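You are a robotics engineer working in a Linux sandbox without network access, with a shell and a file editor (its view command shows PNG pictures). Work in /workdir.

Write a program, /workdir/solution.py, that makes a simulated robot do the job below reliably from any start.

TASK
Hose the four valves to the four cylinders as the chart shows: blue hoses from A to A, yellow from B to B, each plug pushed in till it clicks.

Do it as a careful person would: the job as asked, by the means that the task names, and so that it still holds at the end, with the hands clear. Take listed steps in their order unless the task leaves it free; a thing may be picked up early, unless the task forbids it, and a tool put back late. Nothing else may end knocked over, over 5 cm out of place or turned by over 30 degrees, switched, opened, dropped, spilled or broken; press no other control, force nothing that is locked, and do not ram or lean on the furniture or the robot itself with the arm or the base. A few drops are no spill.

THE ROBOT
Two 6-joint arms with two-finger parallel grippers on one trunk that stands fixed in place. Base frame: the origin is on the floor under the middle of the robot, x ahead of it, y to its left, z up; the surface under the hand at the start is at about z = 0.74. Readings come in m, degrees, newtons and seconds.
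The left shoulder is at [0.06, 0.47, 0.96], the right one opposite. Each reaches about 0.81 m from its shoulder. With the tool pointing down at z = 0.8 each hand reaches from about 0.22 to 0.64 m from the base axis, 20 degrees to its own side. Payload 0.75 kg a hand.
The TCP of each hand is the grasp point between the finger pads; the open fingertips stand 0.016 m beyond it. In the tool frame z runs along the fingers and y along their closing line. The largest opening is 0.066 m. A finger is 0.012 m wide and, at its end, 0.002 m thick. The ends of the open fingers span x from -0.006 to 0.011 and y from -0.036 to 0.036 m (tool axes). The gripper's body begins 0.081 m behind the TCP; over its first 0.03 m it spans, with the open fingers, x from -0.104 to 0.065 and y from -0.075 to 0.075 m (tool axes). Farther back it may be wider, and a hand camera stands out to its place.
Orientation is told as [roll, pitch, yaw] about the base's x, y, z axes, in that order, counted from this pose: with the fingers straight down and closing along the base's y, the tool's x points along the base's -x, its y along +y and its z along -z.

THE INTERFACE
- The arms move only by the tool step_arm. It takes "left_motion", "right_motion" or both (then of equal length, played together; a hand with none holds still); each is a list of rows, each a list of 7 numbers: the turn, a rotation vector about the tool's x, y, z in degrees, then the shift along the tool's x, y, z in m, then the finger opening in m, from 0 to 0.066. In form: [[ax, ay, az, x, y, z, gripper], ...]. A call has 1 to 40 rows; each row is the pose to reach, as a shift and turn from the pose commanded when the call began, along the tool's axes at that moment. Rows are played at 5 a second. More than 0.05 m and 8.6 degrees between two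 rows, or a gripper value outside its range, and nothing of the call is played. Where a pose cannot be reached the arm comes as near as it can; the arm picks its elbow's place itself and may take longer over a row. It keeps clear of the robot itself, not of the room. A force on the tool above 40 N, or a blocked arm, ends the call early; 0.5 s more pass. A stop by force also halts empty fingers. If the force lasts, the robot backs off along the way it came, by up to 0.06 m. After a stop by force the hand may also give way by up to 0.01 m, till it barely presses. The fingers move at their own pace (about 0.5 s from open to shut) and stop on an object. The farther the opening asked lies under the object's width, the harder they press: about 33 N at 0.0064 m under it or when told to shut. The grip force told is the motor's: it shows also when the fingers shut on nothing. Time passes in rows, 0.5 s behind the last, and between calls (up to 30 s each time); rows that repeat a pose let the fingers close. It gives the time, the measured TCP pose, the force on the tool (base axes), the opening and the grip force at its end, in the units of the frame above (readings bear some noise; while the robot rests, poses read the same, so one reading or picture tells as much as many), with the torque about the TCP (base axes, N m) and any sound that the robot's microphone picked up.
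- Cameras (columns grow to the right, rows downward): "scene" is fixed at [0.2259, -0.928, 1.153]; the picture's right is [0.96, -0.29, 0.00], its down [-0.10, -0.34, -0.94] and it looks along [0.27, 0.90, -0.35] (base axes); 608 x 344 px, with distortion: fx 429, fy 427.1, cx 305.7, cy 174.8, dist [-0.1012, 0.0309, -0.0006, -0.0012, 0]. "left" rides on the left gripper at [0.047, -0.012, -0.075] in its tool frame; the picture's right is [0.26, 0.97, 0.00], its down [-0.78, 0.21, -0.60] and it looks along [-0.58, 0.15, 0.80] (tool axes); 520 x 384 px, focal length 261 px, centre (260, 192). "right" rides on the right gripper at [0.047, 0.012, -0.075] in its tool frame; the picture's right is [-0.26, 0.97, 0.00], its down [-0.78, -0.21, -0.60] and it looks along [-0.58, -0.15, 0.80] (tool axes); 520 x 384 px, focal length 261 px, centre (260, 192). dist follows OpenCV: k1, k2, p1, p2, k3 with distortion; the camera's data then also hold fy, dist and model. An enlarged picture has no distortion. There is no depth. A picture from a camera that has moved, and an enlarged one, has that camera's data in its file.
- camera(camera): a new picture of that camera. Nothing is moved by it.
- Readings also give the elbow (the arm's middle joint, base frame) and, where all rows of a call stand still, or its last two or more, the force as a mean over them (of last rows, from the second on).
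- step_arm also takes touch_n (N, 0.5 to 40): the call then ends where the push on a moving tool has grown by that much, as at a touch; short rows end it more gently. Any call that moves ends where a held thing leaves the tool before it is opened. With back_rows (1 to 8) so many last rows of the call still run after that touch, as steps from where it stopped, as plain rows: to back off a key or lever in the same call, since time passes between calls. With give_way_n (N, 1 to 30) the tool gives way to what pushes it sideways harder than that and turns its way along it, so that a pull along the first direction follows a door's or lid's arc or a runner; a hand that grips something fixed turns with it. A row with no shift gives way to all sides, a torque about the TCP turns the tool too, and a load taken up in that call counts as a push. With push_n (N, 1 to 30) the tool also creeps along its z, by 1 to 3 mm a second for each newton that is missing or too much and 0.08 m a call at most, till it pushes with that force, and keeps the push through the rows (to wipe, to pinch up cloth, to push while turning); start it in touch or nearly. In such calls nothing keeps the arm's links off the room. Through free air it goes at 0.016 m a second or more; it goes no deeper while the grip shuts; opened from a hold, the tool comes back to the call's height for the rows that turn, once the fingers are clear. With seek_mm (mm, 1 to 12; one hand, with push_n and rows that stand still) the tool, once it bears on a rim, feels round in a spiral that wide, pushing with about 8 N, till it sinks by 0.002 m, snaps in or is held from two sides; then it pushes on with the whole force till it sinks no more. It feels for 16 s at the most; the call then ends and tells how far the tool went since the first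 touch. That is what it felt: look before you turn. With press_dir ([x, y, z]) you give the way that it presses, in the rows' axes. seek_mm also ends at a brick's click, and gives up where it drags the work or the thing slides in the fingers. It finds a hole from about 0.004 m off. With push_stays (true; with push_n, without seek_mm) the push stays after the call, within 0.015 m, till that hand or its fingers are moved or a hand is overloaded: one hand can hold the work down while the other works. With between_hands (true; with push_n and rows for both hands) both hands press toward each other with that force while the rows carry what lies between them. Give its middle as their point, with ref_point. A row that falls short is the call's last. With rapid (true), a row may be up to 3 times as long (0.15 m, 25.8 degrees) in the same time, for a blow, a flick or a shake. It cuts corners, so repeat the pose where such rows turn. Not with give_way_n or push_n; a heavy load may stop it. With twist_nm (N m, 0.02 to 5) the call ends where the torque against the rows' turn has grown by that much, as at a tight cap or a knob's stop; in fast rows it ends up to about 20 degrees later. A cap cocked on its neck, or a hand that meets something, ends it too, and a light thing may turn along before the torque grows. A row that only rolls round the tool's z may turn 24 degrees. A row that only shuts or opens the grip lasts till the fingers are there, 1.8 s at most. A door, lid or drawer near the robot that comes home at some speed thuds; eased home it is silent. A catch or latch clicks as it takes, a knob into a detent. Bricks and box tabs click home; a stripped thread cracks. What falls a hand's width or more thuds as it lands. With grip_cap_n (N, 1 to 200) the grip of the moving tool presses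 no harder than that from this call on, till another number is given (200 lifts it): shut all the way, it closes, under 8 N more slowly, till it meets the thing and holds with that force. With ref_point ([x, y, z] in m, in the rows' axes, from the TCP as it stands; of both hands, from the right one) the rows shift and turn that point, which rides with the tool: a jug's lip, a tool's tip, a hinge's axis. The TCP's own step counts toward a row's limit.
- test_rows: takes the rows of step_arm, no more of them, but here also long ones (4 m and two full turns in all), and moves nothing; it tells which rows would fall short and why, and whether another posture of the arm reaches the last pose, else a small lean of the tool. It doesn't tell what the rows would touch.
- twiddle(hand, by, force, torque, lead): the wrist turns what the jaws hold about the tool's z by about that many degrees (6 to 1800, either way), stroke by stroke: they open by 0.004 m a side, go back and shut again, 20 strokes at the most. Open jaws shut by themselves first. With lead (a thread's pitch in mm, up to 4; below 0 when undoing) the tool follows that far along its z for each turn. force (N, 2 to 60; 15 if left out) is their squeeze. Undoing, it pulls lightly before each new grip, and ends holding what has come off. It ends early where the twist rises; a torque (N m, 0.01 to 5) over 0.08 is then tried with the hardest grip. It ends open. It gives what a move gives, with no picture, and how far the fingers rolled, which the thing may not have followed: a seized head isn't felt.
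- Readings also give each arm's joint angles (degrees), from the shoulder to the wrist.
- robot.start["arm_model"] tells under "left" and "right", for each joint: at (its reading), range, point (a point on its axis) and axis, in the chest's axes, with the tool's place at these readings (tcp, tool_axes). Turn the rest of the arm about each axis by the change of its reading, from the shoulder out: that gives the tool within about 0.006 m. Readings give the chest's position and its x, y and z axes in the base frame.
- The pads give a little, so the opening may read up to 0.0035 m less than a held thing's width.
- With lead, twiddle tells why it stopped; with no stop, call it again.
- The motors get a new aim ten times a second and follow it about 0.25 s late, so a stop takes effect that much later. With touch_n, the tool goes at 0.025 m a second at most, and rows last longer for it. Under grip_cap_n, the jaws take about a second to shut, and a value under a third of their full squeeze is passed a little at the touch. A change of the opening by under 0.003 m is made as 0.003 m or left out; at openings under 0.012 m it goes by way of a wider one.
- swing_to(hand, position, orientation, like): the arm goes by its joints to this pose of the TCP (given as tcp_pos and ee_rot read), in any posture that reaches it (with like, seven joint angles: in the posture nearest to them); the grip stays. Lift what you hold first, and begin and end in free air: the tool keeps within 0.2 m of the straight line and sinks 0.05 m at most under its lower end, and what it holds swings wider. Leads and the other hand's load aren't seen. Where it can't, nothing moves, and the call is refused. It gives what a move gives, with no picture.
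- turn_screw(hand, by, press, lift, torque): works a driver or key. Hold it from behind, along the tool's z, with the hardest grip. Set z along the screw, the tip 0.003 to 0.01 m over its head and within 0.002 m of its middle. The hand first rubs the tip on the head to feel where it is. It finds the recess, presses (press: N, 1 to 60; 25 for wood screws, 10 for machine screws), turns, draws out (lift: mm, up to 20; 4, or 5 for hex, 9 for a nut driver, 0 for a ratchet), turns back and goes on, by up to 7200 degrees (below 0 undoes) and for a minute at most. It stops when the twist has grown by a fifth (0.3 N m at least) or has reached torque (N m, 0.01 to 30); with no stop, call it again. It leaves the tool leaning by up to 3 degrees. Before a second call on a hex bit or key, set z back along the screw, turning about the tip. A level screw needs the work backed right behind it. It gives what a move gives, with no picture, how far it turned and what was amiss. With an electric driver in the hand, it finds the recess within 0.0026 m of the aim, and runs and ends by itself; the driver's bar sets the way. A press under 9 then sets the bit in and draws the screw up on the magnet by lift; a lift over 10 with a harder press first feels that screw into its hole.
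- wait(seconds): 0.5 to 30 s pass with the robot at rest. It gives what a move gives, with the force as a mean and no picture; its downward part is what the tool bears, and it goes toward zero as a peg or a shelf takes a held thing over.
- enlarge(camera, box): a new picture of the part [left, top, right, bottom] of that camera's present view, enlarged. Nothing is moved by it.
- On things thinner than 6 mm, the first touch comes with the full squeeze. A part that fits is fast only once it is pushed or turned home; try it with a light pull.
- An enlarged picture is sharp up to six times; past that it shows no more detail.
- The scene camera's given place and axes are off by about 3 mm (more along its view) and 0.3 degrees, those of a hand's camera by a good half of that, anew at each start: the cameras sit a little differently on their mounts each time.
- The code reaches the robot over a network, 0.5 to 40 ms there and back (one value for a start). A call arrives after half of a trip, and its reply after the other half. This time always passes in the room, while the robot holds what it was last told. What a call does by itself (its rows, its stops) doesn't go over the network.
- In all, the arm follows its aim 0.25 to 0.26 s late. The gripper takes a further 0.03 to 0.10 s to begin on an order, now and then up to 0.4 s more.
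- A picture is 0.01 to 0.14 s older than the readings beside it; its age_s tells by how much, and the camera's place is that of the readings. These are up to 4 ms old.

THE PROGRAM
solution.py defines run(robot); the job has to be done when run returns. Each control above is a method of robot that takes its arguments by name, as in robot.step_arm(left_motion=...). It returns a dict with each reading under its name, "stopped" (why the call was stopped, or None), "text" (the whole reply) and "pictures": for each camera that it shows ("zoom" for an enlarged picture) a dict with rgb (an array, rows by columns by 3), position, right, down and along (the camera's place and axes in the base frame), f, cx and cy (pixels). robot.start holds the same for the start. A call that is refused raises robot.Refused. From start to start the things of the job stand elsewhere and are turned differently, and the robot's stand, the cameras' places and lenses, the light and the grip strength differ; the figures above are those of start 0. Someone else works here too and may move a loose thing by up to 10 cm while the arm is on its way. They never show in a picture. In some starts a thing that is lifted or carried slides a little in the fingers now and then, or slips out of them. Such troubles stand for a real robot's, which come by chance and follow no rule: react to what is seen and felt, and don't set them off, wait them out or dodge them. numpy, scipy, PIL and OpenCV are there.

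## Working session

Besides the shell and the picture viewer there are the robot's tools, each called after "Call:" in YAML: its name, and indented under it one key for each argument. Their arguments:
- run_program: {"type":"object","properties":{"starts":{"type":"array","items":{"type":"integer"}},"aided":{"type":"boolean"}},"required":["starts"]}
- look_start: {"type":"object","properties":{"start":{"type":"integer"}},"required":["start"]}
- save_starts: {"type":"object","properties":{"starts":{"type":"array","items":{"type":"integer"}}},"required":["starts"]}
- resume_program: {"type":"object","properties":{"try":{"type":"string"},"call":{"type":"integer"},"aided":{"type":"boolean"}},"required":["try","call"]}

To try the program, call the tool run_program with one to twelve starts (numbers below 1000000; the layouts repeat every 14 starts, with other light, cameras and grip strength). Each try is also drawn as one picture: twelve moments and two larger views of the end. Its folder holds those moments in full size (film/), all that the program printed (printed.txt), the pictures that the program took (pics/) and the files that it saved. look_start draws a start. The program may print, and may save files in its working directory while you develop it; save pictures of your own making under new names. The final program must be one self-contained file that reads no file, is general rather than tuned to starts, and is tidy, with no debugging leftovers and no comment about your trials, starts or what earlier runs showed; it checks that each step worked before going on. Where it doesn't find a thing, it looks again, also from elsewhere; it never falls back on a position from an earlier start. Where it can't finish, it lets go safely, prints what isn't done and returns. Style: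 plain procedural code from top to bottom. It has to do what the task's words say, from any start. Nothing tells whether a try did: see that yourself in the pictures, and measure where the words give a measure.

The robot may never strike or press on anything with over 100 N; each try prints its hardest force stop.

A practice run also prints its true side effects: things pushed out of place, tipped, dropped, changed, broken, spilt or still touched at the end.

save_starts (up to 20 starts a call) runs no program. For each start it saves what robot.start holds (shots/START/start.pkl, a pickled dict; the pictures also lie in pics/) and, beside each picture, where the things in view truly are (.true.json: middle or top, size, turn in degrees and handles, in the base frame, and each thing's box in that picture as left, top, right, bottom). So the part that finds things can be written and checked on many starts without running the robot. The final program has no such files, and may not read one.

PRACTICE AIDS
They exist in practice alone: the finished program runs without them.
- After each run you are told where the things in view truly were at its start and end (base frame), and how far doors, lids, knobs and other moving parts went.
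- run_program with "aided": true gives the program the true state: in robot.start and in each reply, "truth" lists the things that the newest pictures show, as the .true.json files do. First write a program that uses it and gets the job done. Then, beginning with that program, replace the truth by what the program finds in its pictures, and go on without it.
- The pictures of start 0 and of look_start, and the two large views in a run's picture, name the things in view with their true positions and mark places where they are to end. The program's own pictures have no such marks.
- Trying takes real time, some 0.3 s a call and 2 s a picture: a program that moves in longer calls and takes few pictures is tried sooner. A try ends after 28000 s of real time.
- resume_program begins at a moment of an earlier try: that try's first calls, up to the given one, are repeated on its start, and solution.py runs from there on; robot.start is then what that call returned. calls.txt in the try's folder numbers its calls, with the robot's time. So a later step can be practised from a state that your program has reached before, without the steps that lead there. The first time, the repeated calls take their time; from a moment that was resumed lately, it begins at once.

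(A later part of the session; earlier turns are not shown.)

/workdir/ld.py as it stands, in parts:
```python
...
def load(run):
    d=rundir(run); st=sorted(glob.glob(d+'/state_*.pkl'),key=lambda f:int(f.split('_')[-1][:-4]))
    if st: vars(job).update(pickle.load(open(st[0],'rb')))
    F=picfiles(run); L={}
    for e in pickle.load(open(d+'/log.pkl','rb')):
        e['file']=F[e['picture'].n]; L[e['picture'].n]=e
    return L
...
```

```bash
cd /workdir && cat src/c_plug.py src/e_steps.py
```

```text
# ---------------------------------------------------------------- plugs in pictures

# A plug is given by the middle of its coloured sleeve and its axis, which points to the steel stem.
SLEEVE_RADIUS, SLEEVE_HALF, STEM_END = np.array([6.4, 11, 22]) * MM
HOLE_RADIUS = 3.5 * MM
SLEEVE_SIDE, COLOUR_EDGE, STEEL = range(3)
# Flanks as (from, to, radius there, radius there, points, kind); in mm along the axis.
FLANKS = ((-9, 9, 6.4, 6.4, 10, SLEEVE_SIDE), (14, 20, 3, 3, 5, STEEL), (-13.5, -18, 4.03, 3.19, 4, STEEL))


def tint(rgb, colour):
    r, g, b = np.moveaxis(rgb, -1, 0)
    return b - r if colour == "blue" else np.minimum(r, 1.25 * g) - b


def colour_map(picture, colour):
    """For each pixel, from 0 to 1, how surely it has a hose's colour."""
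    rgb = smooth(picture.rgb, 0.7)
    return np.clip((tint(rgb, colour) / (rgb.max(2) + 20) - 0.3) / 0.2, 0, 1)


def in_fingers(points, width):
    """Which points, in the tool frame, lie inside the fingers."""
    x, y, back = points[..., 0], np.abs(points[..., 1]) - width / 2, 16.5 * MM - points[..., 2]
    return (back > 0) & (y > -0.5 * MM) & (y < 3 * MM + 0.43 * back) & (np.abs(x - 2.5 * MM) < 5.5 * MM + 0.25 * back)


def outline(eye, centre, axis):
    """Points, tangents, outward directions and kinds along a plug's outline as seen from the eye."""
    height = (eye - centre) @ axis
    distance = np.linalg.norm(eye - centre - axis * height)
    front = unit(eye - centre - axis * height)
    across = np.cross(axis, front)
    rows = []
    for start, end, first, last, count, kind in FLANKS:
        for station, radius in zip(np.linspace(start, end, count) * MM, np.linspace(first, last, count) * MM):
            k = min(radius / distance, 1)
            rows += [(centre + station * axis + radius * (side * np.sqrt(1 - k * k) * across + k * front),
                      axis, side * across, kind) for side in (-1, 1)]
    rim, ends, middle = np.linspace(-66, 66, 12), np.r_[-75:-45:10, 55:85:10], np.linspace(-40, 40, 6)
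    arcs = [(10.7, 6.43, rim, 1, COLOUR_EDGE)] if height < SLEEVE_HALF else [(11, 6.1, 180 + ends, 1, COLOUR_EDGE)]
    if height > -SLEEVE_HALF:
        arcs += [(-11, 6.1, rim, -1, COLOUR_EDGE)]
    else:
        arcs += [(-11, 6.1, 180 + ends, -1, COLOUR_EDGE), (-11, 4.5, middle, -1, COLOUR_EDGE)]
    arcs += [(-19, 3, middle * 0.6, 1, COLOUR_EDGE) if height > -19 * MM else (-19, 2, middle, 1, COLOUR_EDGE),
             (22, 2.2, middle + 180 * (height > STEM_END), 1, STEEL)]
    for station, radius, angles, facing, kind in arcs:
        rows += [(centre + station * MM * axis + radius * MM * (np.sin(a) * across + np.cos(a) * front),
                  np.cos(a) * across - np.sin(a) * front, facing * axis, kind) for a in np.radians(angles)]
    return [np.array(column) for column in zip(*rows)]


def plug_edges(picture, layers, centre, axis, search, holder):
    """Outline points of a plug with the edges that the picture shows near them."""
    eye = picture.camera[0]
    points, tangents, outwards, kinds = outline(eye, centre, axis)
    per_metre = picture.f / np.linalg.norm(centre - eye)
    trust = np.array([0.3, 0.4, 0.25 if search < 1.1 * MM else 0.01])
    search = max(2, search * per_metre)
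    pixels = project(picture, points)
    normals = unit(project(picture, points + 1e-5 * tangents) - pixels)[:, ::-1] * [1, -1]
    normals *= np.sign(((project(picture, points + 1e-5 * outwards) - pixels) * normals).sum(1))[:, None]
    steps = np.arange(-search - 1.5, search + 1.6, 0.5)
    strip = sample(layers, pixels[:, None] + steps[None, :, None] * normals[:, None])
    drop, steps, rows = strip[:, :-4] - strip[:, 4:], steps[2:-2], np.arange(len(points))
    steel = (kinds == STEEL)[:, None]
    slope = np.where(steel, np.abs(drop[..., 1]), drop[..., 0])
    score = np.where(steel, slope / (strip[..., 1].max(1, keepdims=True) + 20), drop[..., 2])
    best = (score * (1 - 0.5 * (steps / search) ** 2)).argmax(1)
    weights = np.clip((score[rows, best] - 0.03) / 0.1, 0, 1) * trust[kinds]
    best = np.where(np.abs(np.arange(len(steps)) - best[:, None]) <= 2, slope, -np.inf).argmax(1)
    best = np.clip(best, 1, len(steps) - 2)
    offsets = steps[best] + 0.5 * peak_offset(*(slope[rows, best + k] for k in (-1, 0, 1)))
    shown = inside(picture, pixels, 2)
    if holder:
        p, R = holder
        sight = points[:, None] + unit(eye - points)[:, None] * np.linspace(0, 0.02, 11)[:, None]
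        shown &= ~in_fingers((sight - p) @ R, 2 * SLEEVE_RADIUS).any(1)
    return SimpleNamespace(picture=picture, points=points[shown], normals=normals[shown], kinds=kinds[shown],
                           goals=(pixels + normals * offsets[:, None])[shown], weights=weights[shown],
                           search=search, noise=max(0.5, 0.1 * MM * per_metre), per_metre=per_metre)


def fit_plug(pictures, colour, centre, axis, prior, holder=None, searches=(2, 1.4, 1, 0.7, 0.5)):
    """Fits a plug to its outline in pictures. prior(centre, axis) gives further misses, in spreads.

    Also gives the share of the outline that fits."""
    def moved(x):
        R = rot(x[3:5] @ hinges)
        return centre + x[:3] * MM, R @ axis, R

    def misses(x):
        c, a, R = moved(x)
        girth = 0.12 * MM * x[5]  # the sleeve has facets, so its width changes as it rolls
        return np.concatenate([(((project(e.picture, c + (e.points - centre) @ R.T) - e.goals) * e.normals).sum(1)
                                + girth * e.per_metre * (e.kinds == SLEEVE_SIDE)) / e.noise for e in edges]
                              + [prior(c, a), x[5:]])

    blurred = [smooth(picture.rgb, 0.8) for picture in pictures]
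    layers = [np.dstack([tint(rgb, colour), rgb.mean(2), tint(rgb, colour) / (rgb.max(2) + 20)]) for rgb in blurred]
    for search in searches:
        edges = [plug_edges(picture, layer, centre, axis, search * MM, holder)
                 for picture, layer in zip(pictures, layers)]
        clear = np.concatenate([e.weights for e in edges])
        width = np.concatenate([np.full(len(e.points), e.search / e.noise) for e in edges])
        hinges, x = np.linalg.svd(axis[None])[2][1:], np.zeros(6)
        for spread in (0.7, 0.7, 0.4, 0.4):
            miss = misses(x)
            J = np.stack([(misses(x + d) - miss) / 1e-3 for d in 1e-3 * np.eye(6)], 1)
            weights = np.ones(len(miss))
            weights[:len(clear)] = clear / (1 + (miss[:len(clear)] / (width * spread)) ** 2) ** 2
            x -= np.linalg.solve(J.T @ (J * weights[:, None]) + 1e-4 * np.eye(6), J.T @ (weights * miss))
        centre, axis, _ = moved(x)
    fitting = (np.abs(miss[:len(clear)]) < 2.5) & (clear > 0.03)
    job.edges = edges  #DEV
    return centre, axis, fitting.sum() / max(len(fitting), 20)


def fit_hole(picture, port):
    """Where the hole of a port lies near its expected place, and the share of its rim that shows.

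    The hole's floor is shiny, so it may look darker or brighter than the collar."""
    image = np.log(smooth(picture.rgb, 1).mean(2) + 15)
    radial = np.array([level(a) for a in range(0, 360, 10)])
    per_mm = picture.f * MM / np.linalg.norm(port - picture.camera[0])
    rim, collar = (project(picture, port + radius * radial) for radius in (HOLE_RADIUS, 1.5 * HOLE_RADIUS))
    normals = unit(np.roll(rim, 1, 0) - np.roll(rim, -1, 0))[:, ::-1] * [1, -1]

    def contrast(pixels):
        return np.abs(sample(image, pixels + 0.2 * per_mm * normals) - sample(image, pixels - 0.2 * per_mm * normals))

    shifts = np.array(list(itertools.product(np.arange(-2.4, 2.5, 0.15), repeat=2)))[:, None] * per_mm
    on_rim, on_collar = (np.tanh(contrast(ring + shifts) / 0.06).mean(1) for ring in (rim, collar))
    shift = shifts[(on_rim - 0.5 * on_collar).argmax(), 0]
    steps = np.linspace(-0.5, 0.5, 41) * per_mm
    strength = contrast(rim + shift + steps[:, None, None] * normals)
    peaks = np.maximum(strength - 0.7 * strength.max(0), 1e-9)
    offsets, A = steps @ peaks / peaks.sum(0), np.c_[normals, np.ones(len(rim))]
    clear = np.clip(strength.max(0) / 0.03 - 0.7, 0, 1) * inside(picture, rim + shift, 3)
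    found = least_squares(lambda x: np.r_[clear * (A @ x - offsets), 0.1 * x], np.zeros(3), loss="cauchy",
                          f_scale=0.1 * per_mm)
    sight = unit(rays(picture, (project(picture, port) + shift + found.x[:2])[None])[0])
    share = np.mean((clear > 0.5) & (np.abs(found.fun[:-3]) < 0.16 * per_mm))
    return picture.camera[0] + sight * ((port - picture.camera[0]) @ sight), share


def silhouette(picture, centre, axis, start, end, radius):
    across = unit(np.cross(axis, centre - picture.camera[0]))
    a = np.arange(16)[:, None] * np.pi / 8
    ring = radius * (np.cos(a) * across + np.sin(a) * np.cross(axis, across))
    ends = np.r_[centre + start * axis + ring, centre + end * axis + ring]
    return cv2.convexHull(project(picture, ends).astype(np.float32))[:, 0]


def spot_plug(picture, colour, centre, axis, radius, turns=(0,), scales=(1,)):
    """The best match of a plug's silhouette within a radius of where it is expected: score, centre, axis."""
    eye, look = picture.camera
    depth = (centre - eye) @ look[:, 2]
    shrink = min(1, depth / picture.f / MM)
    found = cv2.resize(colour_map(picture, colour), None, fx=shrink, fy=shrink, interpolation=cv2.INTER_AREA)
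    expected = project(picture, centre)
    pixels = (np.dstack(np.meshgrid(*map(np.arange, found.shape[::-1]))) + 0.5) / shrink
    off = np.linalg.norm(pixels - expected, axis=2) * depth / (radius * picture.f)
    best = (-np.inf, centre, axis)
    for scale, angle in itertools.product(scales, turns):
        c, a, half = eye + (centre - eye) * scale, rot(unit(centre - eye) * angle) @ axis, int(45 / min(scale, 1))
        masks = []
        for part in np.array([(-11, 11, 6.5), (-13.5, 13.5, 9), (-20, 20, 3), (-28, -22, 2)]) * MM:
            masks.append(np.zeros((2 * half + 1,) * 2, np.uint8))
            corners = (silhouette(picture, c, a, *part) - expected) * shrink + half
            cv2.fillConvexPoly(masks[-1], np.int32(corners * 16), 255, cv2.LINE_AA, 4)
        sleeve, halo, steel, hose = np.float32(masks)
        parts = sleeve, np.maximum(halo - sleeve, 0), np.maximum(steel - sleeve, 0), hose
        template = sum(weight * part / max(part.sum(), 255) for weight, part in zip((1, -0.7, -0.3, 0.15), parts))
        score = cv2.filter2D(found, -1, template, borderType=cv2.BORDER_CONSTANT)
        score = np.where(off < 1, score - 0.1 * off ** 2, -9)
        at = np.unravel_index(score.argmax(), score.shape)
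        if score[at] > best[0]:
            best = score[at], eye + rays(picture, pixels[at][None])[0] * depth * scale, a
    return best


def lying(centre, axis):
    """The prior for a plug that lies on the table."""
    return np.array([(centre[2] - on_plate(0, 0, 0)[2] - SLEEVE_RADIUS) / (0.7 * MM), axis[2] / 0.03])


def tail_lead(picture, found, centre, axis):
    """How much more the hose's colour runs on behind a plug than in front of it."""
    along, across = np.meshgrid(np.arange(22, 42) * MM, np.arange(-2, 3) * MM)
    sideways = unit(np.cross(axis, centre - picture.camera[0]))
    behind, ahead = (sample(found, project(picture, centre + way * along[..., None] * axis
                                           + across[..., None] * sideways)).max(0).mean() for way in (-1, 1))
    return behind - ahead


def clutter(picture, found, centre, axis, room):
    """How much hose lies within `room` of a lying plug, where the fingers would come down."""
    along, across = np.meshgrid(np.arange(-room, room - 13 * MM, MM), np.arange(0.01, room + MM / 2, MM))
    return np.mean([sample(found, project(picture, centre + along[..., None] * axis
                                          + side * across[..., None] * np.cross(UP, axis))) for side in (-1, 1)])


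def plugs_on_table(picture, colour):
    xs, ys = np.arange(0.1, 0.95, MM), np.arange(-0.7, 0.7, MM)
    ground = np.stack(np.meshgrid(xs, ys, [on_plate(0, 0, 0)[2] + SLEEVE_RADIUS], indexing="ij"), -1)[:, :, 0]
    pixels, local = project(picture, ground), (ground - job.plate[0]) @ job.plate[1] / MM
    free = (np.abs(local[..., 1]) > PLATE_HALF_WIDTH - 25) | (local[..., 0] < 0) | (local[..., 0] > PLATE_LENGTH)
    found = colour_map(picture, colour)
    thick = cv2.blur(sample(found, pixels) * inside(picture, pixels) * free, (9, 9))
    _, _, stats, middles = cv2.connectedComponentsWithStats(np.uint8(thick > 0.85))
    plugs = []
    for j, i in np.rint(middles[1:][stats[1:, 4] >= 15]).astype(int):
        score, centre, axis = spot_plug(picture, colour, ground[i, j], level(0), 0.008, range(0, 180, 15))
        sight = centre - picture.camera[0]
        centre, axis, _ = fit_plug([picture], colour, centre, unit(axis - sight * axis[2] / sight[2]), lying)
        lead = tail_lead(picture, found, centre, axis)
        centre, axis, share = fit_plug([picture], colour, centre, axis if lead > 0 else -axis, lying)
        dbg('  plug', np.round(centre, 3), round(azimuth_of(axis)), round(score, 2), round(share, 2), round(lead, 2))  #DEV
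        if score > 0.5 and share > 0.5 and abs(lead) > 0.15:
            by_plate = abs(local[i, j, 1]) < PLATE_HALF_WIDTH + 18 and 0 < local[i, j, 0] < PLATE_LENGTH
            doubt = clutter(picture, found, centre, axis, 0.022) + 0.2 * max(0, 0.7 - abs(lead)) + 0.1 * by_plate
            plugs.append(SimpleNamespace(centre=centre, axis=axis, doubt=doubt, picture=picture))
    return plugs


# ---------------------------------------------------------------- getting ready

# Outer points of the gripper in the tool frame: fingertips, bar, camera and the bracket opposite it.
HULL = np.array([(x, s * y, z) for s in (-1, 1) for x, y, z in (
    (2, 36, 16), (30, 75, -81), (-30, 75, -81), (66, 25, -72), (-104, 21, -98), (-104, 21, -140))]) * MM


def off_platform(hand, command, margin=0.0):
    """Whether a command keeps the gripper clear of the platform that the robot's arms stand on."""
    hull = np.vstack([p + HULL @ R.T for p, R in (read_pose(hand, command), true_pose(hand, command))])
    return np.all((hull[:, 0] > 0.184 + margin) | (hull[:, 2] > 0.855))


def parked(hand):
    p = np.array([0.33, 0.28 * SIDE[hand], 1.04])
    return posture(hand, p, slanted(-UP, level(heading(hand, p)), 15))


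def viewpoints(hand, target, count):
    """Postures, as unlike each other as can be, from which the hand's camera sees the target."""
    found = []
    for swing, slant, roll, distance in itertools.product((0, -30, 30), (15, 0, 30, -15), (0, -40, 40, -80, 80),
                                                          (0.33, 0.28)):
        R = slanted(-UP, level(heading(hand, target) + swing), slant) @ rot_z(roll)
        p = aimed(hand, R, target, distance)
        q, hull = posture(hand, p, R), p + HULL @ R.T
        if ease(q) > 5 and hull[:, 2].min() > TABLE + 0.13 and hull[:, 0].max() < target[0] + 0.12:
            found.append(q)
    chosen = found[:1]
    while len(chosen) < min(count, len(found)):
        chosen.append(max(found, key=lambda q: min(np.linalg.norm((q - c) * [2, 2, 2, 2, 2, 0.7]) for c in chosen)))
    return chosen


def find_plate():
    """Finds the plate and calibrates both arms on it."""
    for hand in HANDS:
        swing(hand, parked(hand))
    for hand in HANDS:
        for x, y in ((0.43, 0), (0.4, 0.12), (0.4, -0.12), (0.52, 0), (0.33, 0)):
            target = on_plate(*PLATE_MIDDLE / MM) if job.plate else np.array([x, y, TABLE + 0.04])
            views = viewpoints(hand, target, 1)
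            if views:
                travel({hand: views})
                if note_plate(hand, shoot(hand), rough=True):
                    calibrate()
                    break
        else:
            return False
        left_over = viewpoints(hand, on_plate(*PLATE_MIDDLE / MM), 7)[1:]
        while left_over:
            left_over.sort(key=lambda q: np.abs(q - joints(hand)).max())
            travel({hand: [left_over.pop(0)]})
            picture = shoot(hand)
            if note_plate(hand, picture) or note_plate(hand, picture, rough=True):
                calibrate()
        travel({hand: [parked(hand)]})
    return all(sum(view[0] == hand for view in job.views) >= 4 for hand in HANDS)


# ---------------------------------------------------------------- planning

SLANTS = (48, 56)  # between the fingers and a plug that is to be pushed in
STEEP = 90  # takes a plug out of a crowd
FINGERTIP = np.array([7, 0, 16]) * MM
AJAR = 0.024
COLOURS = {"A": "blue", "B": "yellow"}
PORTS = [(kind, k, letter) for kind in ("valve", "cylinder") for k in range(4) for letter in "AB"]


def port_place(port):
    kind, k, letter = port
    if kind == "valve":
        return on_plate(VALVE_X[letter], VALVE_Y[k], VALVE_TOP)
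    return on_plate(CYLINDER_X[letter], CYLINDER_Y[k], CYLINDER_TOP)


def held_at(slant, deeper=0.0):
    """A plug's middle and axis in the tool frame when it is held at this slant."""
    across, _, axis = rot_y(slant).T
    return FINGERTIP - 4 * MM * axis + (deeper + 6 * MM - 9 * MM * across[0]) * across, axis


def upright(held, tip, azimuth, down=-UP):
    """The tool pose that holds a plug with its stem pointing down and ending at `tip`."""
    centre, axis = held
    R = slanted(down, level(azimuth), 90) @ slanted(axis, UP, 90).T
    return tip - R @ (centre + STEM_END * axis), R


def gripper_balls(hand):
    """Middles, in the tool frame, and radii of balls that cover the camera, the bar and the half-open fingers."""
    balls = [(52, -14 * SIDE[hand], -86, 21)] + [(0, y, -105, 32) for y in (-50, 0, 50)]
    balls += [(2.5, s * (AJAR / 2 / MM + 1.5 + 0.22 * back), 16 - back, 5.5 + 0.22 * back)
              for s in (-1, 1) for back in (15, 30, 45, 60)]
    return np.array(balls)[:, :3] * MM, np.array(balls)[:, 3] * MM


def approaches(hand, port, held):
    """Azimuths from which a hand can plug a port, the cost of each, and what a plug in each other port adds."""
    place, others = port_place(port), np.array([port_place(other) for other in PORTS])
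    (middles, radii), elsewhere, found = gripper_balls(hand), np.array([other != port for other in PORTS]), []
    for azimuth in np.arange(-100, 1, 5) * SIDE[hand]:
        p, R = upright(held, place - 0.011 * UP, azimuth)
        room = min(ease(posture(hand, p + height * UP, R)) for height in (0, 0.06))
        if room < 0 or not off_platform(hand, pressing(hand, posture(hand, p, R), place, -30)):
            continue
        offsets = (p + middles @ R.T)[:, None] - others

        def crowding(height, radius):
            gaps = np.hypot(np.linalg.norm(offsets[..., :2], axis=2), np.maximum(offsets[..., 2] - height, 0))
            return np.maximum(6 - ((gaps - radii[:, None]).min(0) - radius) / MM, 0) ** 2

        sight = np.linspace(place, p + R @ job.arm[hand].mount[0], 12)[3:, None, :2] - others[:, :2]
        hiding = np.maximum(14 - np.linalg.norm(sight, axis=2).min(0) / MM, 0) ** 2
        added = (crowding(0.024, SLEEVE_RADIUS) + 0.05 * crowding(0.06, 0.004) + hiding) * elsewhere
        strain = 0.3 * max(12 - room, 0) ** 2 + 0.001 * (azimuth - heading(hand, place)) ** 2
        found.append((azimuth, strain + crowding(-0.008, 0.008).clip(0, 400) @ elsewhere, added))
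    return [np.array(column) for column in zip(*found)]


def best_approach(options, taken):
    """The cost and azimuth of the best approach while these ports have plugs in them."""
    if not options:
        return 1e6, None
    azimuths, costs, added = options
    costs = costs + added @ [port in taken for port in PORTS]
    return costs.min(), azimuths[costs.argmin()]


def plan(links):
    """Orders the hoses so that the hands meet no earlier plug; gives (hand, port, slant) twice for each.

    The B hoses come last, as they sag onto the A ports between their ends."""
    options = {(hand, port, slant): approaches(hand, port, held_at(slant))
               for hand in HANDS for link in links for port in link for slant in SLANTS}

    def end(hand, port, taken):
        cost, slant = min((best_approach(options[hand, port, slant], taken)[0] + 4 * (slant - SLANTS[0]), slant)
                          for slant in SLANTS)
        return cost, (hand, port, slant)

    @functools.cache
    def rest(left):
        if not left:
            return 0, []
        taken, choices = set(job.seated).union(*(link for link in links if link not in left)), []
        for link in [link for link in left if link[0][2] == "A"] or left:
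            later_cost, later = rest(tuple(other for other in left if other != link))
            for hand, ports in itertools.product(HANDS, (link, link[::-1])):
                first, second = end(hand, ports[0], taken), end(OTHER[hand], ports[1], taken | {ports[0]})
                choices.append((first[0] + second[0] + later_cost, [(first[1], second[1])] + later))
        return min(choices, key=lambda choice: choice[0])

    dbg('plan cost', round(rest(tuple(links))[0]))  #DEV
    return rest(tuple(links))[1]
```

```bash
cd /workdir && cat src/f_job.py
```

```text
# ---------------------------------------------------------------- held plugs

SLACK = 1.7
ABOVE_LOOPS = 0.19  # a laid hose may stand this high over its ports


def plug_of(hand):
    p, R = pose(hand)
    return p + R @ job.arm[hand].plug[0], R @ job.arm[hand].plug[1]


def stem_end(hand):
    centre, axis = plug_of(hand)
    return centre + STEM_END * axis


def in_port(hand, port):
    off = stem_end(hand) - port_place(port)
    return off[2] < -3 * MM and np.linalg.norm(off[:2]) < 8 * MM


def holds(hand):
    return job.arm[hand].plug is not None and opening(hand) > MM


def close_on(hand, centre, axis):
    """Shuts the fingers on a plug, which they bring to their middle plane; False if they get anything else."""
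    p, R = pose(hand)
    job.arm[hand].plug = R.T @ (centre - p) * [1, 0, 1], unit(R.T @ axis * [1, 0, 1])
    grip(hand, 0)
    dbg('closed', hand, opening(hand), describe(hand))  #DEV
    if not 0.009 < opening(hand) < 0.0127:
        let_go(hand)
    return holds(hand)


def let_go(hand):
    job.arm[hand].plug = None
    grip(hand, AJAR)


def back_off(hand):
    p, R = pose(hand)
    follow(hand, [near(hand, p - 0.04 * R[:, 2] + 0.015 * UP, R)], 0.02)


def measure_held(hand, colour):
    """Measures how the plug sits in the fingers and notes whether it was seen there; gives the picture."""
    arm, (p, R), (centre, axis) = job.arm[hand], pose(hand), plug_of(hand)
    picture = close_up(hand, centre + 0.006 * axis, 0.03)

    def fit(shift, tilt):
        start, lean = centre + shift * MM * axis, rot(tilt * R[:, 1]) @ axis
        return fit_plug([picture], colour, start, lean, lambda c, a: np.r_[
            (c - start) @ R / MM / [4, 0.8, 4], np.degrees(a - lean) @ R / [2.5, 1, 2.5]], (p, R))

    c, a, share = fit(0, 0)
    if share < 0.8:
        c, a, share = max((fit(*start) for start in itertools.product((0, 4, -4, 9), (0, 7, -7, 18, -18))),
                          key=lambda found: found[2] - 0.002 * angle_between(found[1], axis))
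        if tail_lead(picture, colour_map(picture, colour), c, a) < -0.1:
            c, a, share = max([(c, a, share)] + [fit(0, tilt) for tilt in (170, 180, 190)], key=lambda found: found[2])
    log('held', hand, picture, colour, c, a)  #DEV
    dbg('held', hand, round(share, 2), np.round((c - centre) @ R * 1000, 1), np.round(np.degrees(a - axis) @ R, 1), opening(hand))  #DEV
    arm.seen = share > 0.45
    if arm.seen:
        arm.plug = R.T @ (c - p), R.T @ a
    return picture


def well_held(hand, port, slack=1):
    """Whether a hand holds a plug so that it can push it into this port; with slack, at least stand it there."""
    if not holds(hand) or not job.arm[hand].seen or opening(hand) < 0.009:
        return False
    centre, axis = job.arm[hand].plug
    slant = np.degrees(np.arctan2(axis[0], axis[2]))
    deeper, _, farther = (centre - held_at(slant)[0]) @ rot_y(slant) / MM
    limits = np.array([14, 6, 7, 400]) * slack
    return np.all(np.abs([slant - 52, deeper, farther, approach(hand, port, (centre, axis))[0]]) < limits)


def approach(hand, port, held):
    return best_approach(approaches(hand, port, held), job.seated | job.standing)


def raised(hand, height):
    p, R = pose(hand)
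    return near(hand, np.r_[p[:2], max(p[2], height)], R)


def park(hand):
    travel({hand: [raised(hand, 0.97), parked(hand)]})


# ---------------------------------------------------------------- taking a hose off the table

LOOKOUTS = ((150, 220), (290, 215), (20, 230), (150, 340), (300, 330), (20, 340), (390, 200), (150, 450))


def grasp_pose(plug, way, slant, yaw, roll):
    axis = way * level(azimuth_of(plug.axis) + yaw)
    R = rot(roll * axis) @ slanted(axis, -UP, slant)
    return plug.centre - R @ held_at(slant, (1.5 - 0.1 * abs(roll)) * MM)[0], R


def awkward(how):
    return how[0] < 0 or how[1] == STEEP


def grasps(hand, plug, wanted):
    """The ways to take a lying plug, each with its cost."""
    found = []
    for how in itertools.product((1, -1), (*SLANTS, STEEP), (0, -10, 10, -20, 20), (0, -8, 8, -16, 16)):
        (_, slant, yaw, roll), (p, R) = how, grasp_pose(plug, *how)
        room = min(ease(posture(hand, p + height * UP, R)) for height in (0, 0.1))
        if room > 0 and off_platform(hand, pressing(hand, posture(hand, p, R), p, -3), 0.005):
            cost = 0.1 * max(10 - room, 0) ** 2 + 0.01 * yaw ** 2 + 0.015 * roll ** 2 + 3 * (slant != wanted)
            found.append((cost + 30 * awkward(how), how))
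    return found


def pick(hand, colour, plug, how):
    p, R = grasp_pose(plug, *how)
    job.arm[hand].opening = AJAR
    travel({hand: [reach(hand, p + height * UP, R) for height in (0.1, 0.04)]})
    picture = close_up(hand, plug.centre, 0.04)
    score, centre, axis = spot_plug(picture, colour, plug.centre, plug.axis, 0.012, (-10, 0, 10))
    centre, axis, share = fit_plug([picture], colour, centre, axis, lying)
    log('pick', hand, picture, colour, centre, axis)  #DEV
    dbg('pick', hand, how, round(score, 2), round(share, 2), np.round((centre - plug.centre) * 1000, 1), axis)  #DEV
    if score < 0.5 or share < 0.5 or angle_between(axis, plug.axis) > 15:
        raise Setback("the plug isn't where it was")
    plug.centre, plug.axis = centre, axis
    p, R = grasp_pose(plug, *how)
    settle(hand, p + 0.018 * UP, R, -UP)
    glide(hand, p, R)
    dbg('at plug', np.round((pose(hand)[0] - p) * 1000, 1))  #DEV
    if np.linalg.norm(pose(hand)[0] - p) > 0.006:
        grip(hand, 2 * AJAR)  # drags aside what the fingers have landed on
        raise Setback("the fingers don't get down to the plug")
    if not close_on(hand, centre, axis):
        raise Setback("the fingers didn't close on the plug alone")
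    glide(hand, p + 0.06 * UP, R, 0.015)


def lay_out(hand, colour, plug, how):
    """Puts a plug that had to be taken awkwardly down again, where it can be taken well."""
    found, shifts, choices = colour_map(plug.picture, colour), np.arange(-0.12, 0.13, 0.03), []
    for x, y, angle in itertools.product(shifts, shifts, range(-150, 151, 30)):
        moved = SimpleNamespace(centre=plug.centre + [x, y, 0], axis=level(azimuth_of(plug.axis) + angle))
        along, across, _ = (moved.centre - job.plate[0]) @ job.plate[1] / MM
        if 40 < along < 280 and 50 < abs(across) - PLATE_HALF_WIDTH < 260:
            down, again = (posture(hand, *grasp_pose(moved, *way)) for way in (how, (1, SLANTS[0], 0, 0)))
            if min(ease(down), ease(again)) > 8 and np.abs(down - joints(hand)).max() < 170:
                # A plug keeps its new direction best if its hose trails behind it.
                cost = 2 * np.hypot(x, y) - [x, y] @ moved.axis[:2] + 0.0005 * abs(angle) - 0.004 * min(ease(again), 25)
                choices.append((cost + 4 * clutter(plug.picture, found, moved.centre, moved.axis, 0.04), moved))
    if choices:
        p, R = grasp_pose(min(choices, key=lambda choice: choice[0])[1], *how)
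        dbg('lay out', p, azimuth_of(min(choices, key=lambda choice: choice[0])[1].axis))  #DEV
        travel({hand: [reach(hand, p + 0.03 * UP, R)]}, step=0.015)
        glide(hand, p + 0.001 * UP, R)
        let_go(hand)
        travel({hand: [raised(hand, p[2] + 0.1)]})


def times_tried(plug, how):
    return sum(np.linalg.norm(plug.centre - spot) < 0.012 and (how[1] == STEEP) == (slant == STEEP)
               for spot, slant in job.tried)


def survey(hand, colour, x, y, slant):
    """Looks at a part of the table; gives the ways to take the plugs that lie there, each with its cost."""
    R = slanted(level(-90 * SIDE[hand]), -UP, SLANTS[0])
    q = posture(hand, aimed(hand, R, on_plate(x, y * SIDE[hand], 6), 0.32, (0, -100)), R)
    if ease(q) < 0:
        return []
    job.arm[hand].opening = WIDE_OPEN
    travel({hand: [q]})
    picture = shoot(hand)
    log('survey', hand, picture, colour, None, None)  #DEV
    return [(cost + 150 * plug.doubt + 40 * plug.centre[0] + 35 * times_tried(plug, how), plug, how)
            for plug in plugs_on_table(picture, colour) for cost, how in grasps(hand, plug, slant)]


def fetch(colour, slants):
    """Looks for a loose hose of this colour and takes it by a plug."""
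    hands = sorted(HANDS, key=lambda hand: hand != job.finder.get(colour))
    first_looks = LOOKOUTS[:3] if colour in job.finder else LOOKOUTS[:1]
    for lookouts, hand in itertools.product((first_looks, LOOKOUTS), hands):
        for x, y in lookouts:
            choices = survey(hand, colour, x, y, slants[hand])
            if choices:
                _, plug, how = min(choices, key=lambda choice: choice[0])
                job.finder[colour] = hand
                job.tried.append((plug.centre, how[1]))
                pick(hand, colour, plug, how)
                return lay_out(hand, colour, plug, how) if awkward(how) else None
        park(hand)
    raise Setback(f"no loose {colour} hose is in sight and reach", weight=8)


# ---------------------------------------------------------------- taking the second plug

# Azimuths of the holding and the catching hand. A hanging hose bows to one side, and where it bows
# toward the catching hand, that hand's bracket pushes it away; each pair turns the bow another way.
# Under 65 the holder's wrist would roll right round and wind the hose on the fingers.
CATCHES = ((85, 80), (70, 35), (98, 95))


def find_hanging(hand, colour, centre, axis, radius, turns=(0,)):
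    """The middle and axis of a plug that hangs within a radius of this place, or None."""
    picture = close_up(hand, centre, radius + 0.022)
    scales = (0.75, 0.87, 1, 1.15, 1.3) if radius > 0.03 else (0.93, 1, 1.07)
    tilts, spread = ((0, -12, 12), 8) if len(turns) > 1 else ((0,), 3)
    score, start, lean = spot_plug(picture, colour, centre, axis, radius, turns, scales)
    hinge = unit(np.cross(lean, start - picture.camera[0]))

    def fit(guess):
        return fit_plug([picture], colour, start, guess, lambda c, a: np.r_[
            (c - start) / (radius / 3 + 0.002), np.degrees(a - guess) / spread])

    centre, axis, share = max((fit(rot(tilt * hinge) @ lean) for tilt in tilts),
                              key=lambda found: found[2] - 0.002 * angle_between(found[1], axis))
    log('upright', hand, picture, colour, centre, axis)  #DEV
    dbg('upright', hand, round(score, 2), round(share, 2), np.round(centre, 4), np.round(np.degrees(axis[:2])))  #DEV
    return (centre, axis) if score > 0.5 and share > 0.45 else None


def at_rest(hand, colour, site, azimuth):
    """Waits till the hanging plug is still; gives its middle and axis, which leans if the hose is kinked."""
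    last, misses = None, 0
    for _ in range(10):
        found = last and find_hanging(hand, colour, *last, 0.02, (-8, 0, 8))
        if found and angle_between(found[1], last[1]) < 4 and \
                np.abs((found[0] - last[0]) @ rot_z(azimuth) * [0.3, 1, 1]).max() < 0.002:
            return found
        last = found or find_hanging(hand, colour, site, -UP, 0.07, range(-45, 46, 15))
        misses += last is None
        if misses == 3:
            break
        pause(0.5)
    if last is None:
        raise Setback("no hanging plug shows")
    return last


def catching(hand, held, centre, axis, azimuth):
    """The pose that takes a hanging plug; the closing fingers right a small sideways lean themselves."""
    sideways = level(azimuth + 90)
    for righted in (0.17, 0.35, 0.6):
        down = unit(axis - sideways * np.clip(axis @ sideways, -righted, righted))
        p, R = upright(held, centre + STEM_END * down, azimuth, down)
        if ease(posture(hand, p, R)) > 2:
            break
    return p, R


def catch(hand, colour, site, azimuth, held):
    """Closes a hand on the hanging plug from the side."""
    centre, axis = at_rest(hand, colour, site, azimuth)
    dbg('hangs', np.round((centre - site) * 1000), np.round(np.degrees(axis @ rot_z(azimuth))[:2]))  #DEV
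    p, R = catching(hand, held, centre, axis, azimuth)
    forward = R @ np.cross(held[1], [0, 1, 0])
    job.arm[hand].opening = AJAR
    settle(hand, p - 0.03 * forward, R, forward)
    for _ in range(6):
        found = find_hanging(hand, colour, centre, axis, 0.012)
        if not found:
            break
        centre, p = found[0], found[0] - R @ held[0]
        dbg('  off', np.round((p - pose(hand)[0]) @ rot_z(azimuth) * 1000, 1))  #DEV
        if np.any(np.abs((p - pose(hand)[0]) @ rot_z(azimuth)) > np.array([2, 3.5, 2.5]) * MM):
            glide(hand, p, R)
        elif close_on(hand, *found):
            return measure_held(hand, colour)
    raise Setback("the plug keeps out of the fingers")


def hanging(holder):
    """Where a hose's lower plug is to hang, from which azimuth it is taken, and the holding hand's pose."""
    site = np.array([np.clip(on_plate(100, 0, 0)[0], 0.37, 0.41), 0.05 * SIDE[holder], TABLE + 0.26])
    facing, azimuth = SIDE[holder] * np.array(CATCHES[job.offers[holder] % len(CATCHES)])
    R = slanted(level(-facing), -UP, 0)
    centre, axis = job.arm[holder].plug
    return site, azimuth, site + (0.315 + 0.04 * (R @ axis)[2]) * UP + 0.06 * R @ axis * [1, 1, 0] - R @ centre, R


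def hand_over(holder, colour, slant):
    """Lets the hose hang from one hand, above the laid hoses, and takes its lower plug with the other."""
    hand, side = OTHER[holder], SIDE[holder]
    (site, azimuth, over, R), p = hanging(holder), pose(holder)[0]
    job.offers[holder] += 1
    lifted = [raised(holder, 1.05)] if p[2] < 1 and abs(p[1] - job.plate[0][1]) < 0.17 else []
    aside = np.array([np.clip(p[0], 0.32, 0.43), side * np.clip(side * p[1], 0.02, 0.35), over[2]])
    held = held_at(slant, 2 * MM)
    ready, axes = upright(held, site - STEM_END * UP - 0.09 * level(azimuth), azimuth)
    job.arm[hand].opening = WIDE_OPEN
    travel({holder: lifted + [near(holder, aside, R), reach(holder, over, R)],
            hand: [parked(hand)] * (len(lifted) + 1) + [reach(hand, ready, axes)]}, step=0.025)
    pause(1.5)
    measure_held(holder, colour)
    catch(hand, colour, site, azimuth, held)
    travel({holder: [near(holder, over + [0, 0.09 * side, -0.07], R), beside(holder, stem_end(hand) + 0.03 * UP)]})


def hang_from(holder):
    """Brings one end of a hose that both hands hold over the other, and lets go of the lower end."""
    hand, (site, azimuth, over, R) = OTHER[holder], hanging(holder)
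    below = near(hand, *upright(held_at(SLANTS[0]), site + 0.04 * UP, azimuth))
    travel({holder: [raised(holder, 1), near(holder, over + [0, 0.09 * SIDE[holder], -0.07], R), reach(holder, over, R)],
            hand: [raised(hand, 1), below]}, step=0.025)
    let_go(hand)
    back_off(hand)
    park(hand)


def beside(hand, point):
    """The easiest posture that holds the hand's plug upright a little way to its own side of a point."""
    held = job.arm[hand].plug if job.arm[hand].plug[1][0] > 0 else held_at(SLANTS[0])
    tip = point + [0, 0.15 * SIDE[hand], 0]
    poses = [upright(held, tip, -azimuth * SIDE[hand]) for azimuth in range(30, 91, 10)]
    return near(hand, *max(poses, key=lambda pose: min(ease(posture(hand, *pose)), 20) + 3 * abs(pose[1][1, 2])))


# ---------------------------------------------------------------- plugging in

HOSE_SPAN = 0.25  # two upright plugs of one hose can be held this far apart


def hover(hand, port, mate, held):
    """Brings a hand over a port from as high as its hose allows, while the other hand's plug follows.

    Gives the azimuth of its approach."""
    _, azimuth = approach(hand, port, held)
    if azimuth is None:
        raise Setback("the port is out of reach as the plug is held")
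    place, height = port_place(port), ABOVE_LOOPS
    if holds(hand) and mate in job.seated:
        height = min(height, np.sqrt(max(HOSE_SPAN ** 2 - np.sum((place - port_place(mate)) ** 2), 0.08 ** 2)))
    routes = {hand: [near(hand, *upright(held, place + h * UP, azimuth)) for h in (height, 0.06)]}
    if holds(OTHER[hand]):
        routes[OTHER[hand]] = [beside(OTHER[hand], place + h * UP) for h in (ABOVE_LOOPS, 0.16)]
    travel(routes)
    return azimuth


def find_hole(hand, port, azimuth):
    """Feeds the stem of the held plug into a port; gives the place of the port's hole."""
    def over(point, height):
        return upright(job.arm[hand].plug, point + height * MM * UP, azimuth)

    place = hole = port_place(port)
    travel({hand: [reach(hand, *over(place, 30))]})
    for offsets in ((0, 0), (0, 1.3), (0, -1.3), (0, 0), (0.7, -0.7)):
        settle(hand, *over(hole, 7), -UP)
        seen, share = fit_hole(measure_held(hand, COLOURS[port[2]]), place)
        dbg('hole', round(share, 2), np.round((seen - place) @ rot_z(azimuth) * 1000, 1))  #DEV
        LOG[-1]['port'] = seen  #DEV
        if not well_held(hand, port, SLACK):
            raise Setback("the plug has moved in the fingers")
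        hole = seen if share > 0.6 else place
        for offset in offsets:
            aim = hole + offset * MM * level(azimuth)
            settle(hand, *over(aim, 2.5), -UP)
            t0 = (stem_end(hand) - hole) @ rot_z(azimuth) * 1000  #DEV
            follow(hand, [reach(hand, *over(aim, height)) for height in (0, -2)])
            t1 = (stem_end(hand) - hole) @ rot_z(azimuth) * 1000  #DEV
            press(hand, reach(hand, *over(aim, -3)), aim, -9)
            dbg('try', offset, t0.round(1), t1.round(1), np.round((stem_end(hand) - hole) @ rot_z(azimuth) * 1000, 1), np.round(job.reply[hand + '_force'] @ rot_z(azimuth)))  #DEV
            off = stem_end(hand) - hole
            if off[2] < -3.3 * MM and np.linalg.norm(off[:2]) < 4 * MM:
                return hole
            glide(hand, *over(aim, 6))
    raise Setback("the stem doesn't find the hole")


def push_home(hand, port, hole, azimuth):
    """Pushes a plug whose stem is in a hole ever harder, till it clicks or slides in the fingers.

    True if it clicked and its sleeve is down on the collar."""
    q = reach(hand, *upright(job.arm[hand].plug, hole - 0.009 * UP, azimuth))
    start = stem_end(hand)
    for force in (14, 20, 25, 30, 34):
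        press(hand, q, hole, -force)
        dbg('push', force, np.round((stem_end(hand) - hole) @ rot_z(azimuth) * 1000, 1), np.round(job.reply[hand + '_force'] @ rot_z(azimuth)), np.round(joints(hand) - q, 1), job.sounds)  #DEV
        off = stem_end(hand) - start
        if "snap" in job.sounds or off[2] < -0.011 or np.linalg.norm(off[:2]) > 0.0025:
            break
    press(hand, q, hole, -3, 4)
    measure_held(hand, COLOURS[port[2]])
    proud = (plug_of(hand)[0] - hole)[2] - SLEEVE_HALF
    dbg('SEAT', port, job.sounds, np.round((plug_of(hand)[0] - hole) * 1000, 1), job.arm[hand].seen)  #DEV
    if not job.arm[hand].seen:
        return "snap" in job.sounds
    return proud < (1.7 * MM if "snap" in job.sounds else 0)


def take_standing(hand, port, azimuth, held):
    """Closes a hand on the plug that stands in a port; False if there is none."""
    centre = port_place(port) + (SLEEVE_HALF + (port not in job.seated) * 2.5 * MM) * UP
    p, R = upright(held, centre - STEM_END * UP, azimuth)
    job.arm[hand].opening = AJAR
    settle(hand, p - 0.03 * level(azimuth) + 0.004 * UP, R, level(azimuth))
    glide(hand, p, R)
    if close_on(hand, centre, -UP):
        measure_held(hand, COLOURS[port[2]])
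    return holds(hand)


def draw_out(hand, port):
    """Pulls the held plug straight out of its port."""
    q, (p, R), place = joints(hand), pose(hand), port_place(port)
    for force in (8, 16, 24, 32, 42):
        press(hand, q, place, force)
        dbg('pull', force, np.round((pose(hand)[0] - p) * 1000, 1), job.reply[hand + '_force'], job.sounds)  #DEV
        if (pose(hand)[0] - p)[2] > 0.004:
            break
    glide(hand, p + max((pose(hand)[0] - p)[2], 0.02) * UP, R)
    measure_held(hand, COLOURS[port[2]])
    if not holds(hand) or in_port(hand, port):
        let_go(hand)
        raise Setback("the plug doesn't come out")
    job.seated.discard(port)
    job.standing.discard(port)
    travel({hand: [near(hand, p + 0.09 * UP, R)]})


def plug_in(hand, port, mate, slant):
    """Seats the plug that a hand holds, or the one that stands loose in the port."""
    held = job.arm[hand].plug if holds(hand) else held_at(slant, 3 * MM)
    dbg('plug_in', hand, port, *approach(hand, port, held), describe(hand))  #DEV
    azimuth, hole = hover(hand, port, mate, held), port_place(port)
    if holds(hand):
        job.standing.add(port)
        job.sounds = ""
        hole = find_hole(hand, port, azimuth)
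    for last_try in (False, False, True):
        if not holds(hand) and not take_standing(hand, port, azimuth, held_at(slant, 3 * MM)):
            job.standing.discard(port)
            raise Setback("the plug is gone")
        before = job.arm[hand].plug[0]
        if push_home(hand, port, hole, azimuth):
            job.standing.discard(port)
            job.seated.add(port)
        elif last_try or np.linalg.norm(job.arm[hand].plug[0] - before) < 2.5 * MM:
            draw_out(hand, port)
            raise Setback("the plug doesn't go home; a hose may lie under it")
        let_go(hand)
        back_off(hand)
        if port in job.seated:
            return park(hand)
        setback('regrip')  #DEV


def unplug(hand, port, mate, slant):
    held = held_at(slant, 3 * MM)
    if take_standing(hand, port, hover(hand, port, mate, held), held):
        return draw_out(hand, port)
    job.seated.discard(port)
    raise Setback("the plug is gone")


# ---------------------------------------------------------------- the job

def next_step(ends):
    """Takes the next step toward a laid hose; its ends are (hand, port, slant) in the order of plugging."""
    colour, slants = COLOURS[ends[0][1][2]], {hand: slant for hand, _, slant in ends}
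    holders = [hand for hand in HANDS if holds(hand)]
    (hand, port, slant), (other, mate, other_slant) = sorted(ends, key=lambda end: end[1] in job.seated)
    if port in job.standing and hand not in holders:
        plug_in(hand, port, mate, slant)
    elif mate in job.seated:
        if well_held(hand, port, SLACK):
            plug_in(hand, port, mate, slant)
        else:
            unplug(other, mate, port, other_slant)
    elif not holders:
        fetch(colour, slants)
    elif len(holders) == 1:
        hand_over(holders[0], colour, slants[OTHER[holders[0]]])
    elif ill_held := [hand for hand, port, _ in ends if not well_held(hand, port)]:
        dbg('ILL HELD', ill_held, [describe(h) for h in ill_held])  #DEV
        hang_from(OTHER[ill_held[0]])
    else:
        plug_in(hand, port, mate, slant)


def recover(ends):
    """Brings the hands into free air after a setback."""
    for hand, port, _ in ends:
        try:
            if holds(hand) and in_port(hand, port):
                let_go(hand)
            if holds(hand):
                job.standing.discard(port)
                job.seated.discard(port)
                travel({hand: [raised(hand, 0.87)]})
                get_in_step(hand)
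                measure_held(hand, COLOURS[port[2]])
            elif np.abs(joints(hand) - parked(hand)).max() > 5 or not job.arm[hand].in_step:
                let_go(hand)
                back_off(hand)
                park(hand)
                get_in_step(hand)
        except Setback as again:
            dbg('IN RECOVER', again)  #DEV
            continue


def connect(ends):
    """Lays one hose, going on from each setback as long as that makes sense."""
    patience, job.offers = 20, dict.fromkeys(HANDS, 0)
    while patience > 0 and not all(port in job.seated for _, port, _ in ends):
        try:
            patience -= 0.5
            next_step(ends)
        except Setback as trouble:
            setback(trouble)  #DEV
            patience -= trouble.weight
            recover(ends)
    return patience > 0
```

```bash
cd /workdir && cat > /tmp/v.py <<'E'
import pickle,cv2,numpy as np,sys
sys.path.insert(0,'/workdir')
ims=[]
for s in (0,1,3,5,8,12,23,32):
    D=pickle.load(open(f'/workdir/runs/028_start{s}/chart.pkl','rb'))
    print(s,list(D.keys()),D['scene'].rgb.shape,D['left'].rgb.shape)
    ims.append(D['scene'].rgb)
h,w=ims[0].shape[:2]
ims=[cv2.resize(i,(608,344)) for i in ims]
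m=np.vstack([np.hstack(ims[k:k+2]) for k in range(0,8,2)])
cv2.imwrite('/workdir/m.png',m[...,::-1])
E
python3 /tmp/v.py
```

```text
0 ['plate', 'scene', 'left', ('cylinder', 0), ('cylinder', 1), ('valve', 0), ('valve', 1), 'right', ('cylinder', 2), ('cylinder', 3), ('valve', 2), ('valve', 3)] (346, 608, 3) (384, 520, 3)
1 ['plate', 'scene', 'left', ('cylinder', 0), ('cylinder', 1), ('valve', 0), ('valve', 1), 'right', ('cylinder', 2), ('cylinder', 3), ('valve', 2), ('valve', 3)] (346, 608, 3) (384, 520, 3)
3 ['plate', 'scene', 'left', ('cylinder', 0), ('cylinder', 1), ('valve', 0), ('valve', 1), 'right', ('cylinder', 2), ('cylinder', 3), ('valve', 2), ('valve', 3)] (346, 608, 3) (384, 520, 3)
5 ['plate', 'scene', 'left', ('cylinder', 0), ('cylinder', 1), ('valve', 0), ('valve', 1), 'right', ('cylinder', 2), ('cylinder', 3), ('valve', 2), ('valve', 3)] (346, 608, 3) (384, 520, 3)
8 ['plate', 'scene', 'left', ('cylinder', 0), ('cylinder', 1), ('valve', 0), ('valve', 1), 'right', ('cylinder', 2), ('cylinder', 3), ('valve', 2), ('valve', 3)] (346, 608, 3) (384, 520, 3)
12 ['plate', 'scene', 'left', ('cylinder', 0), ('cylinder', 1), ('valve', 0), ('valve', 1), 'right', ('cylinder', 2), ('cylinder', 3), ('valve', 2), ('valve', 3)] (346, 608, 3) (384, 520, 3)
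23 ['plate', 'scene', 'left', ('cylinder', 0), ('cylinder', 1), ('valve', 0), ('valve', 1), 'right', ('cylinder', 2), ('cylinder', 3), ('valve', 2), ('valve', 3)] (346, 608, 3) (384, 520, 3)
32 ['plate', 'scene', 'left', ('cylinder', 0), ('cylinder', 1), ('valve', 0), ('valve', 1), 'right', ('cylinder', 2), ('cylinder', 3), ('valve', 2), ('valve', 3)] (346, 608, 3) (384, 520, 3)
```

View /workdir/m.png

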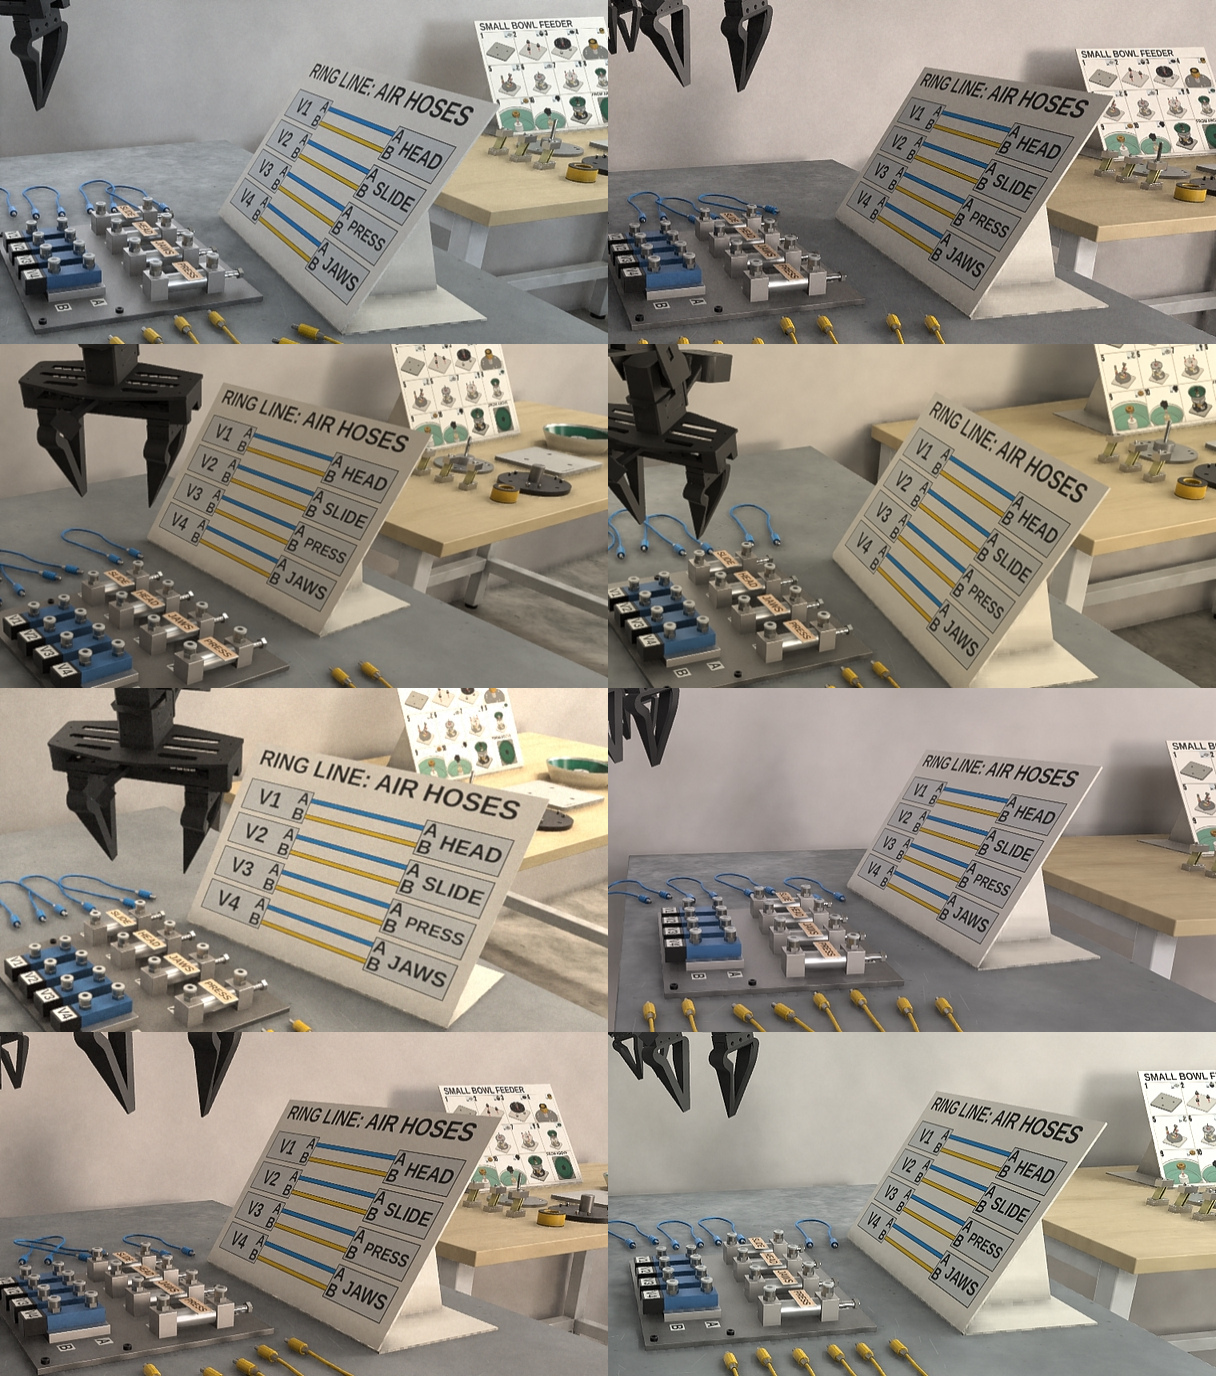

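```bash
cd /workdir && cat > /tmp/v.py <<'E'
import pickle,cv2,numpy as np,sys
sys.path.insert(0,'/workdir')
rows=[]
for s in (0,1,3,5,8,12,23,32):
    D=pickle.load(open(f'/workdir/runs/028_start{s}/chart.pkl','rb'))
    ims=[cv2.resize(D[k].rgb,(260,192),interpolation=cv2.INTER_AREA) for k in ['left','right',('cylinder',0),('cylinder',2),('valve',1),('valve',3)]]
    rows.append(np.hstack(ims))
cv2.imwrite('/workdir/m.png',np.vstack(rows)[...,::-1])
E
python3 /tmp/v.py
```

```text
(no output)
```

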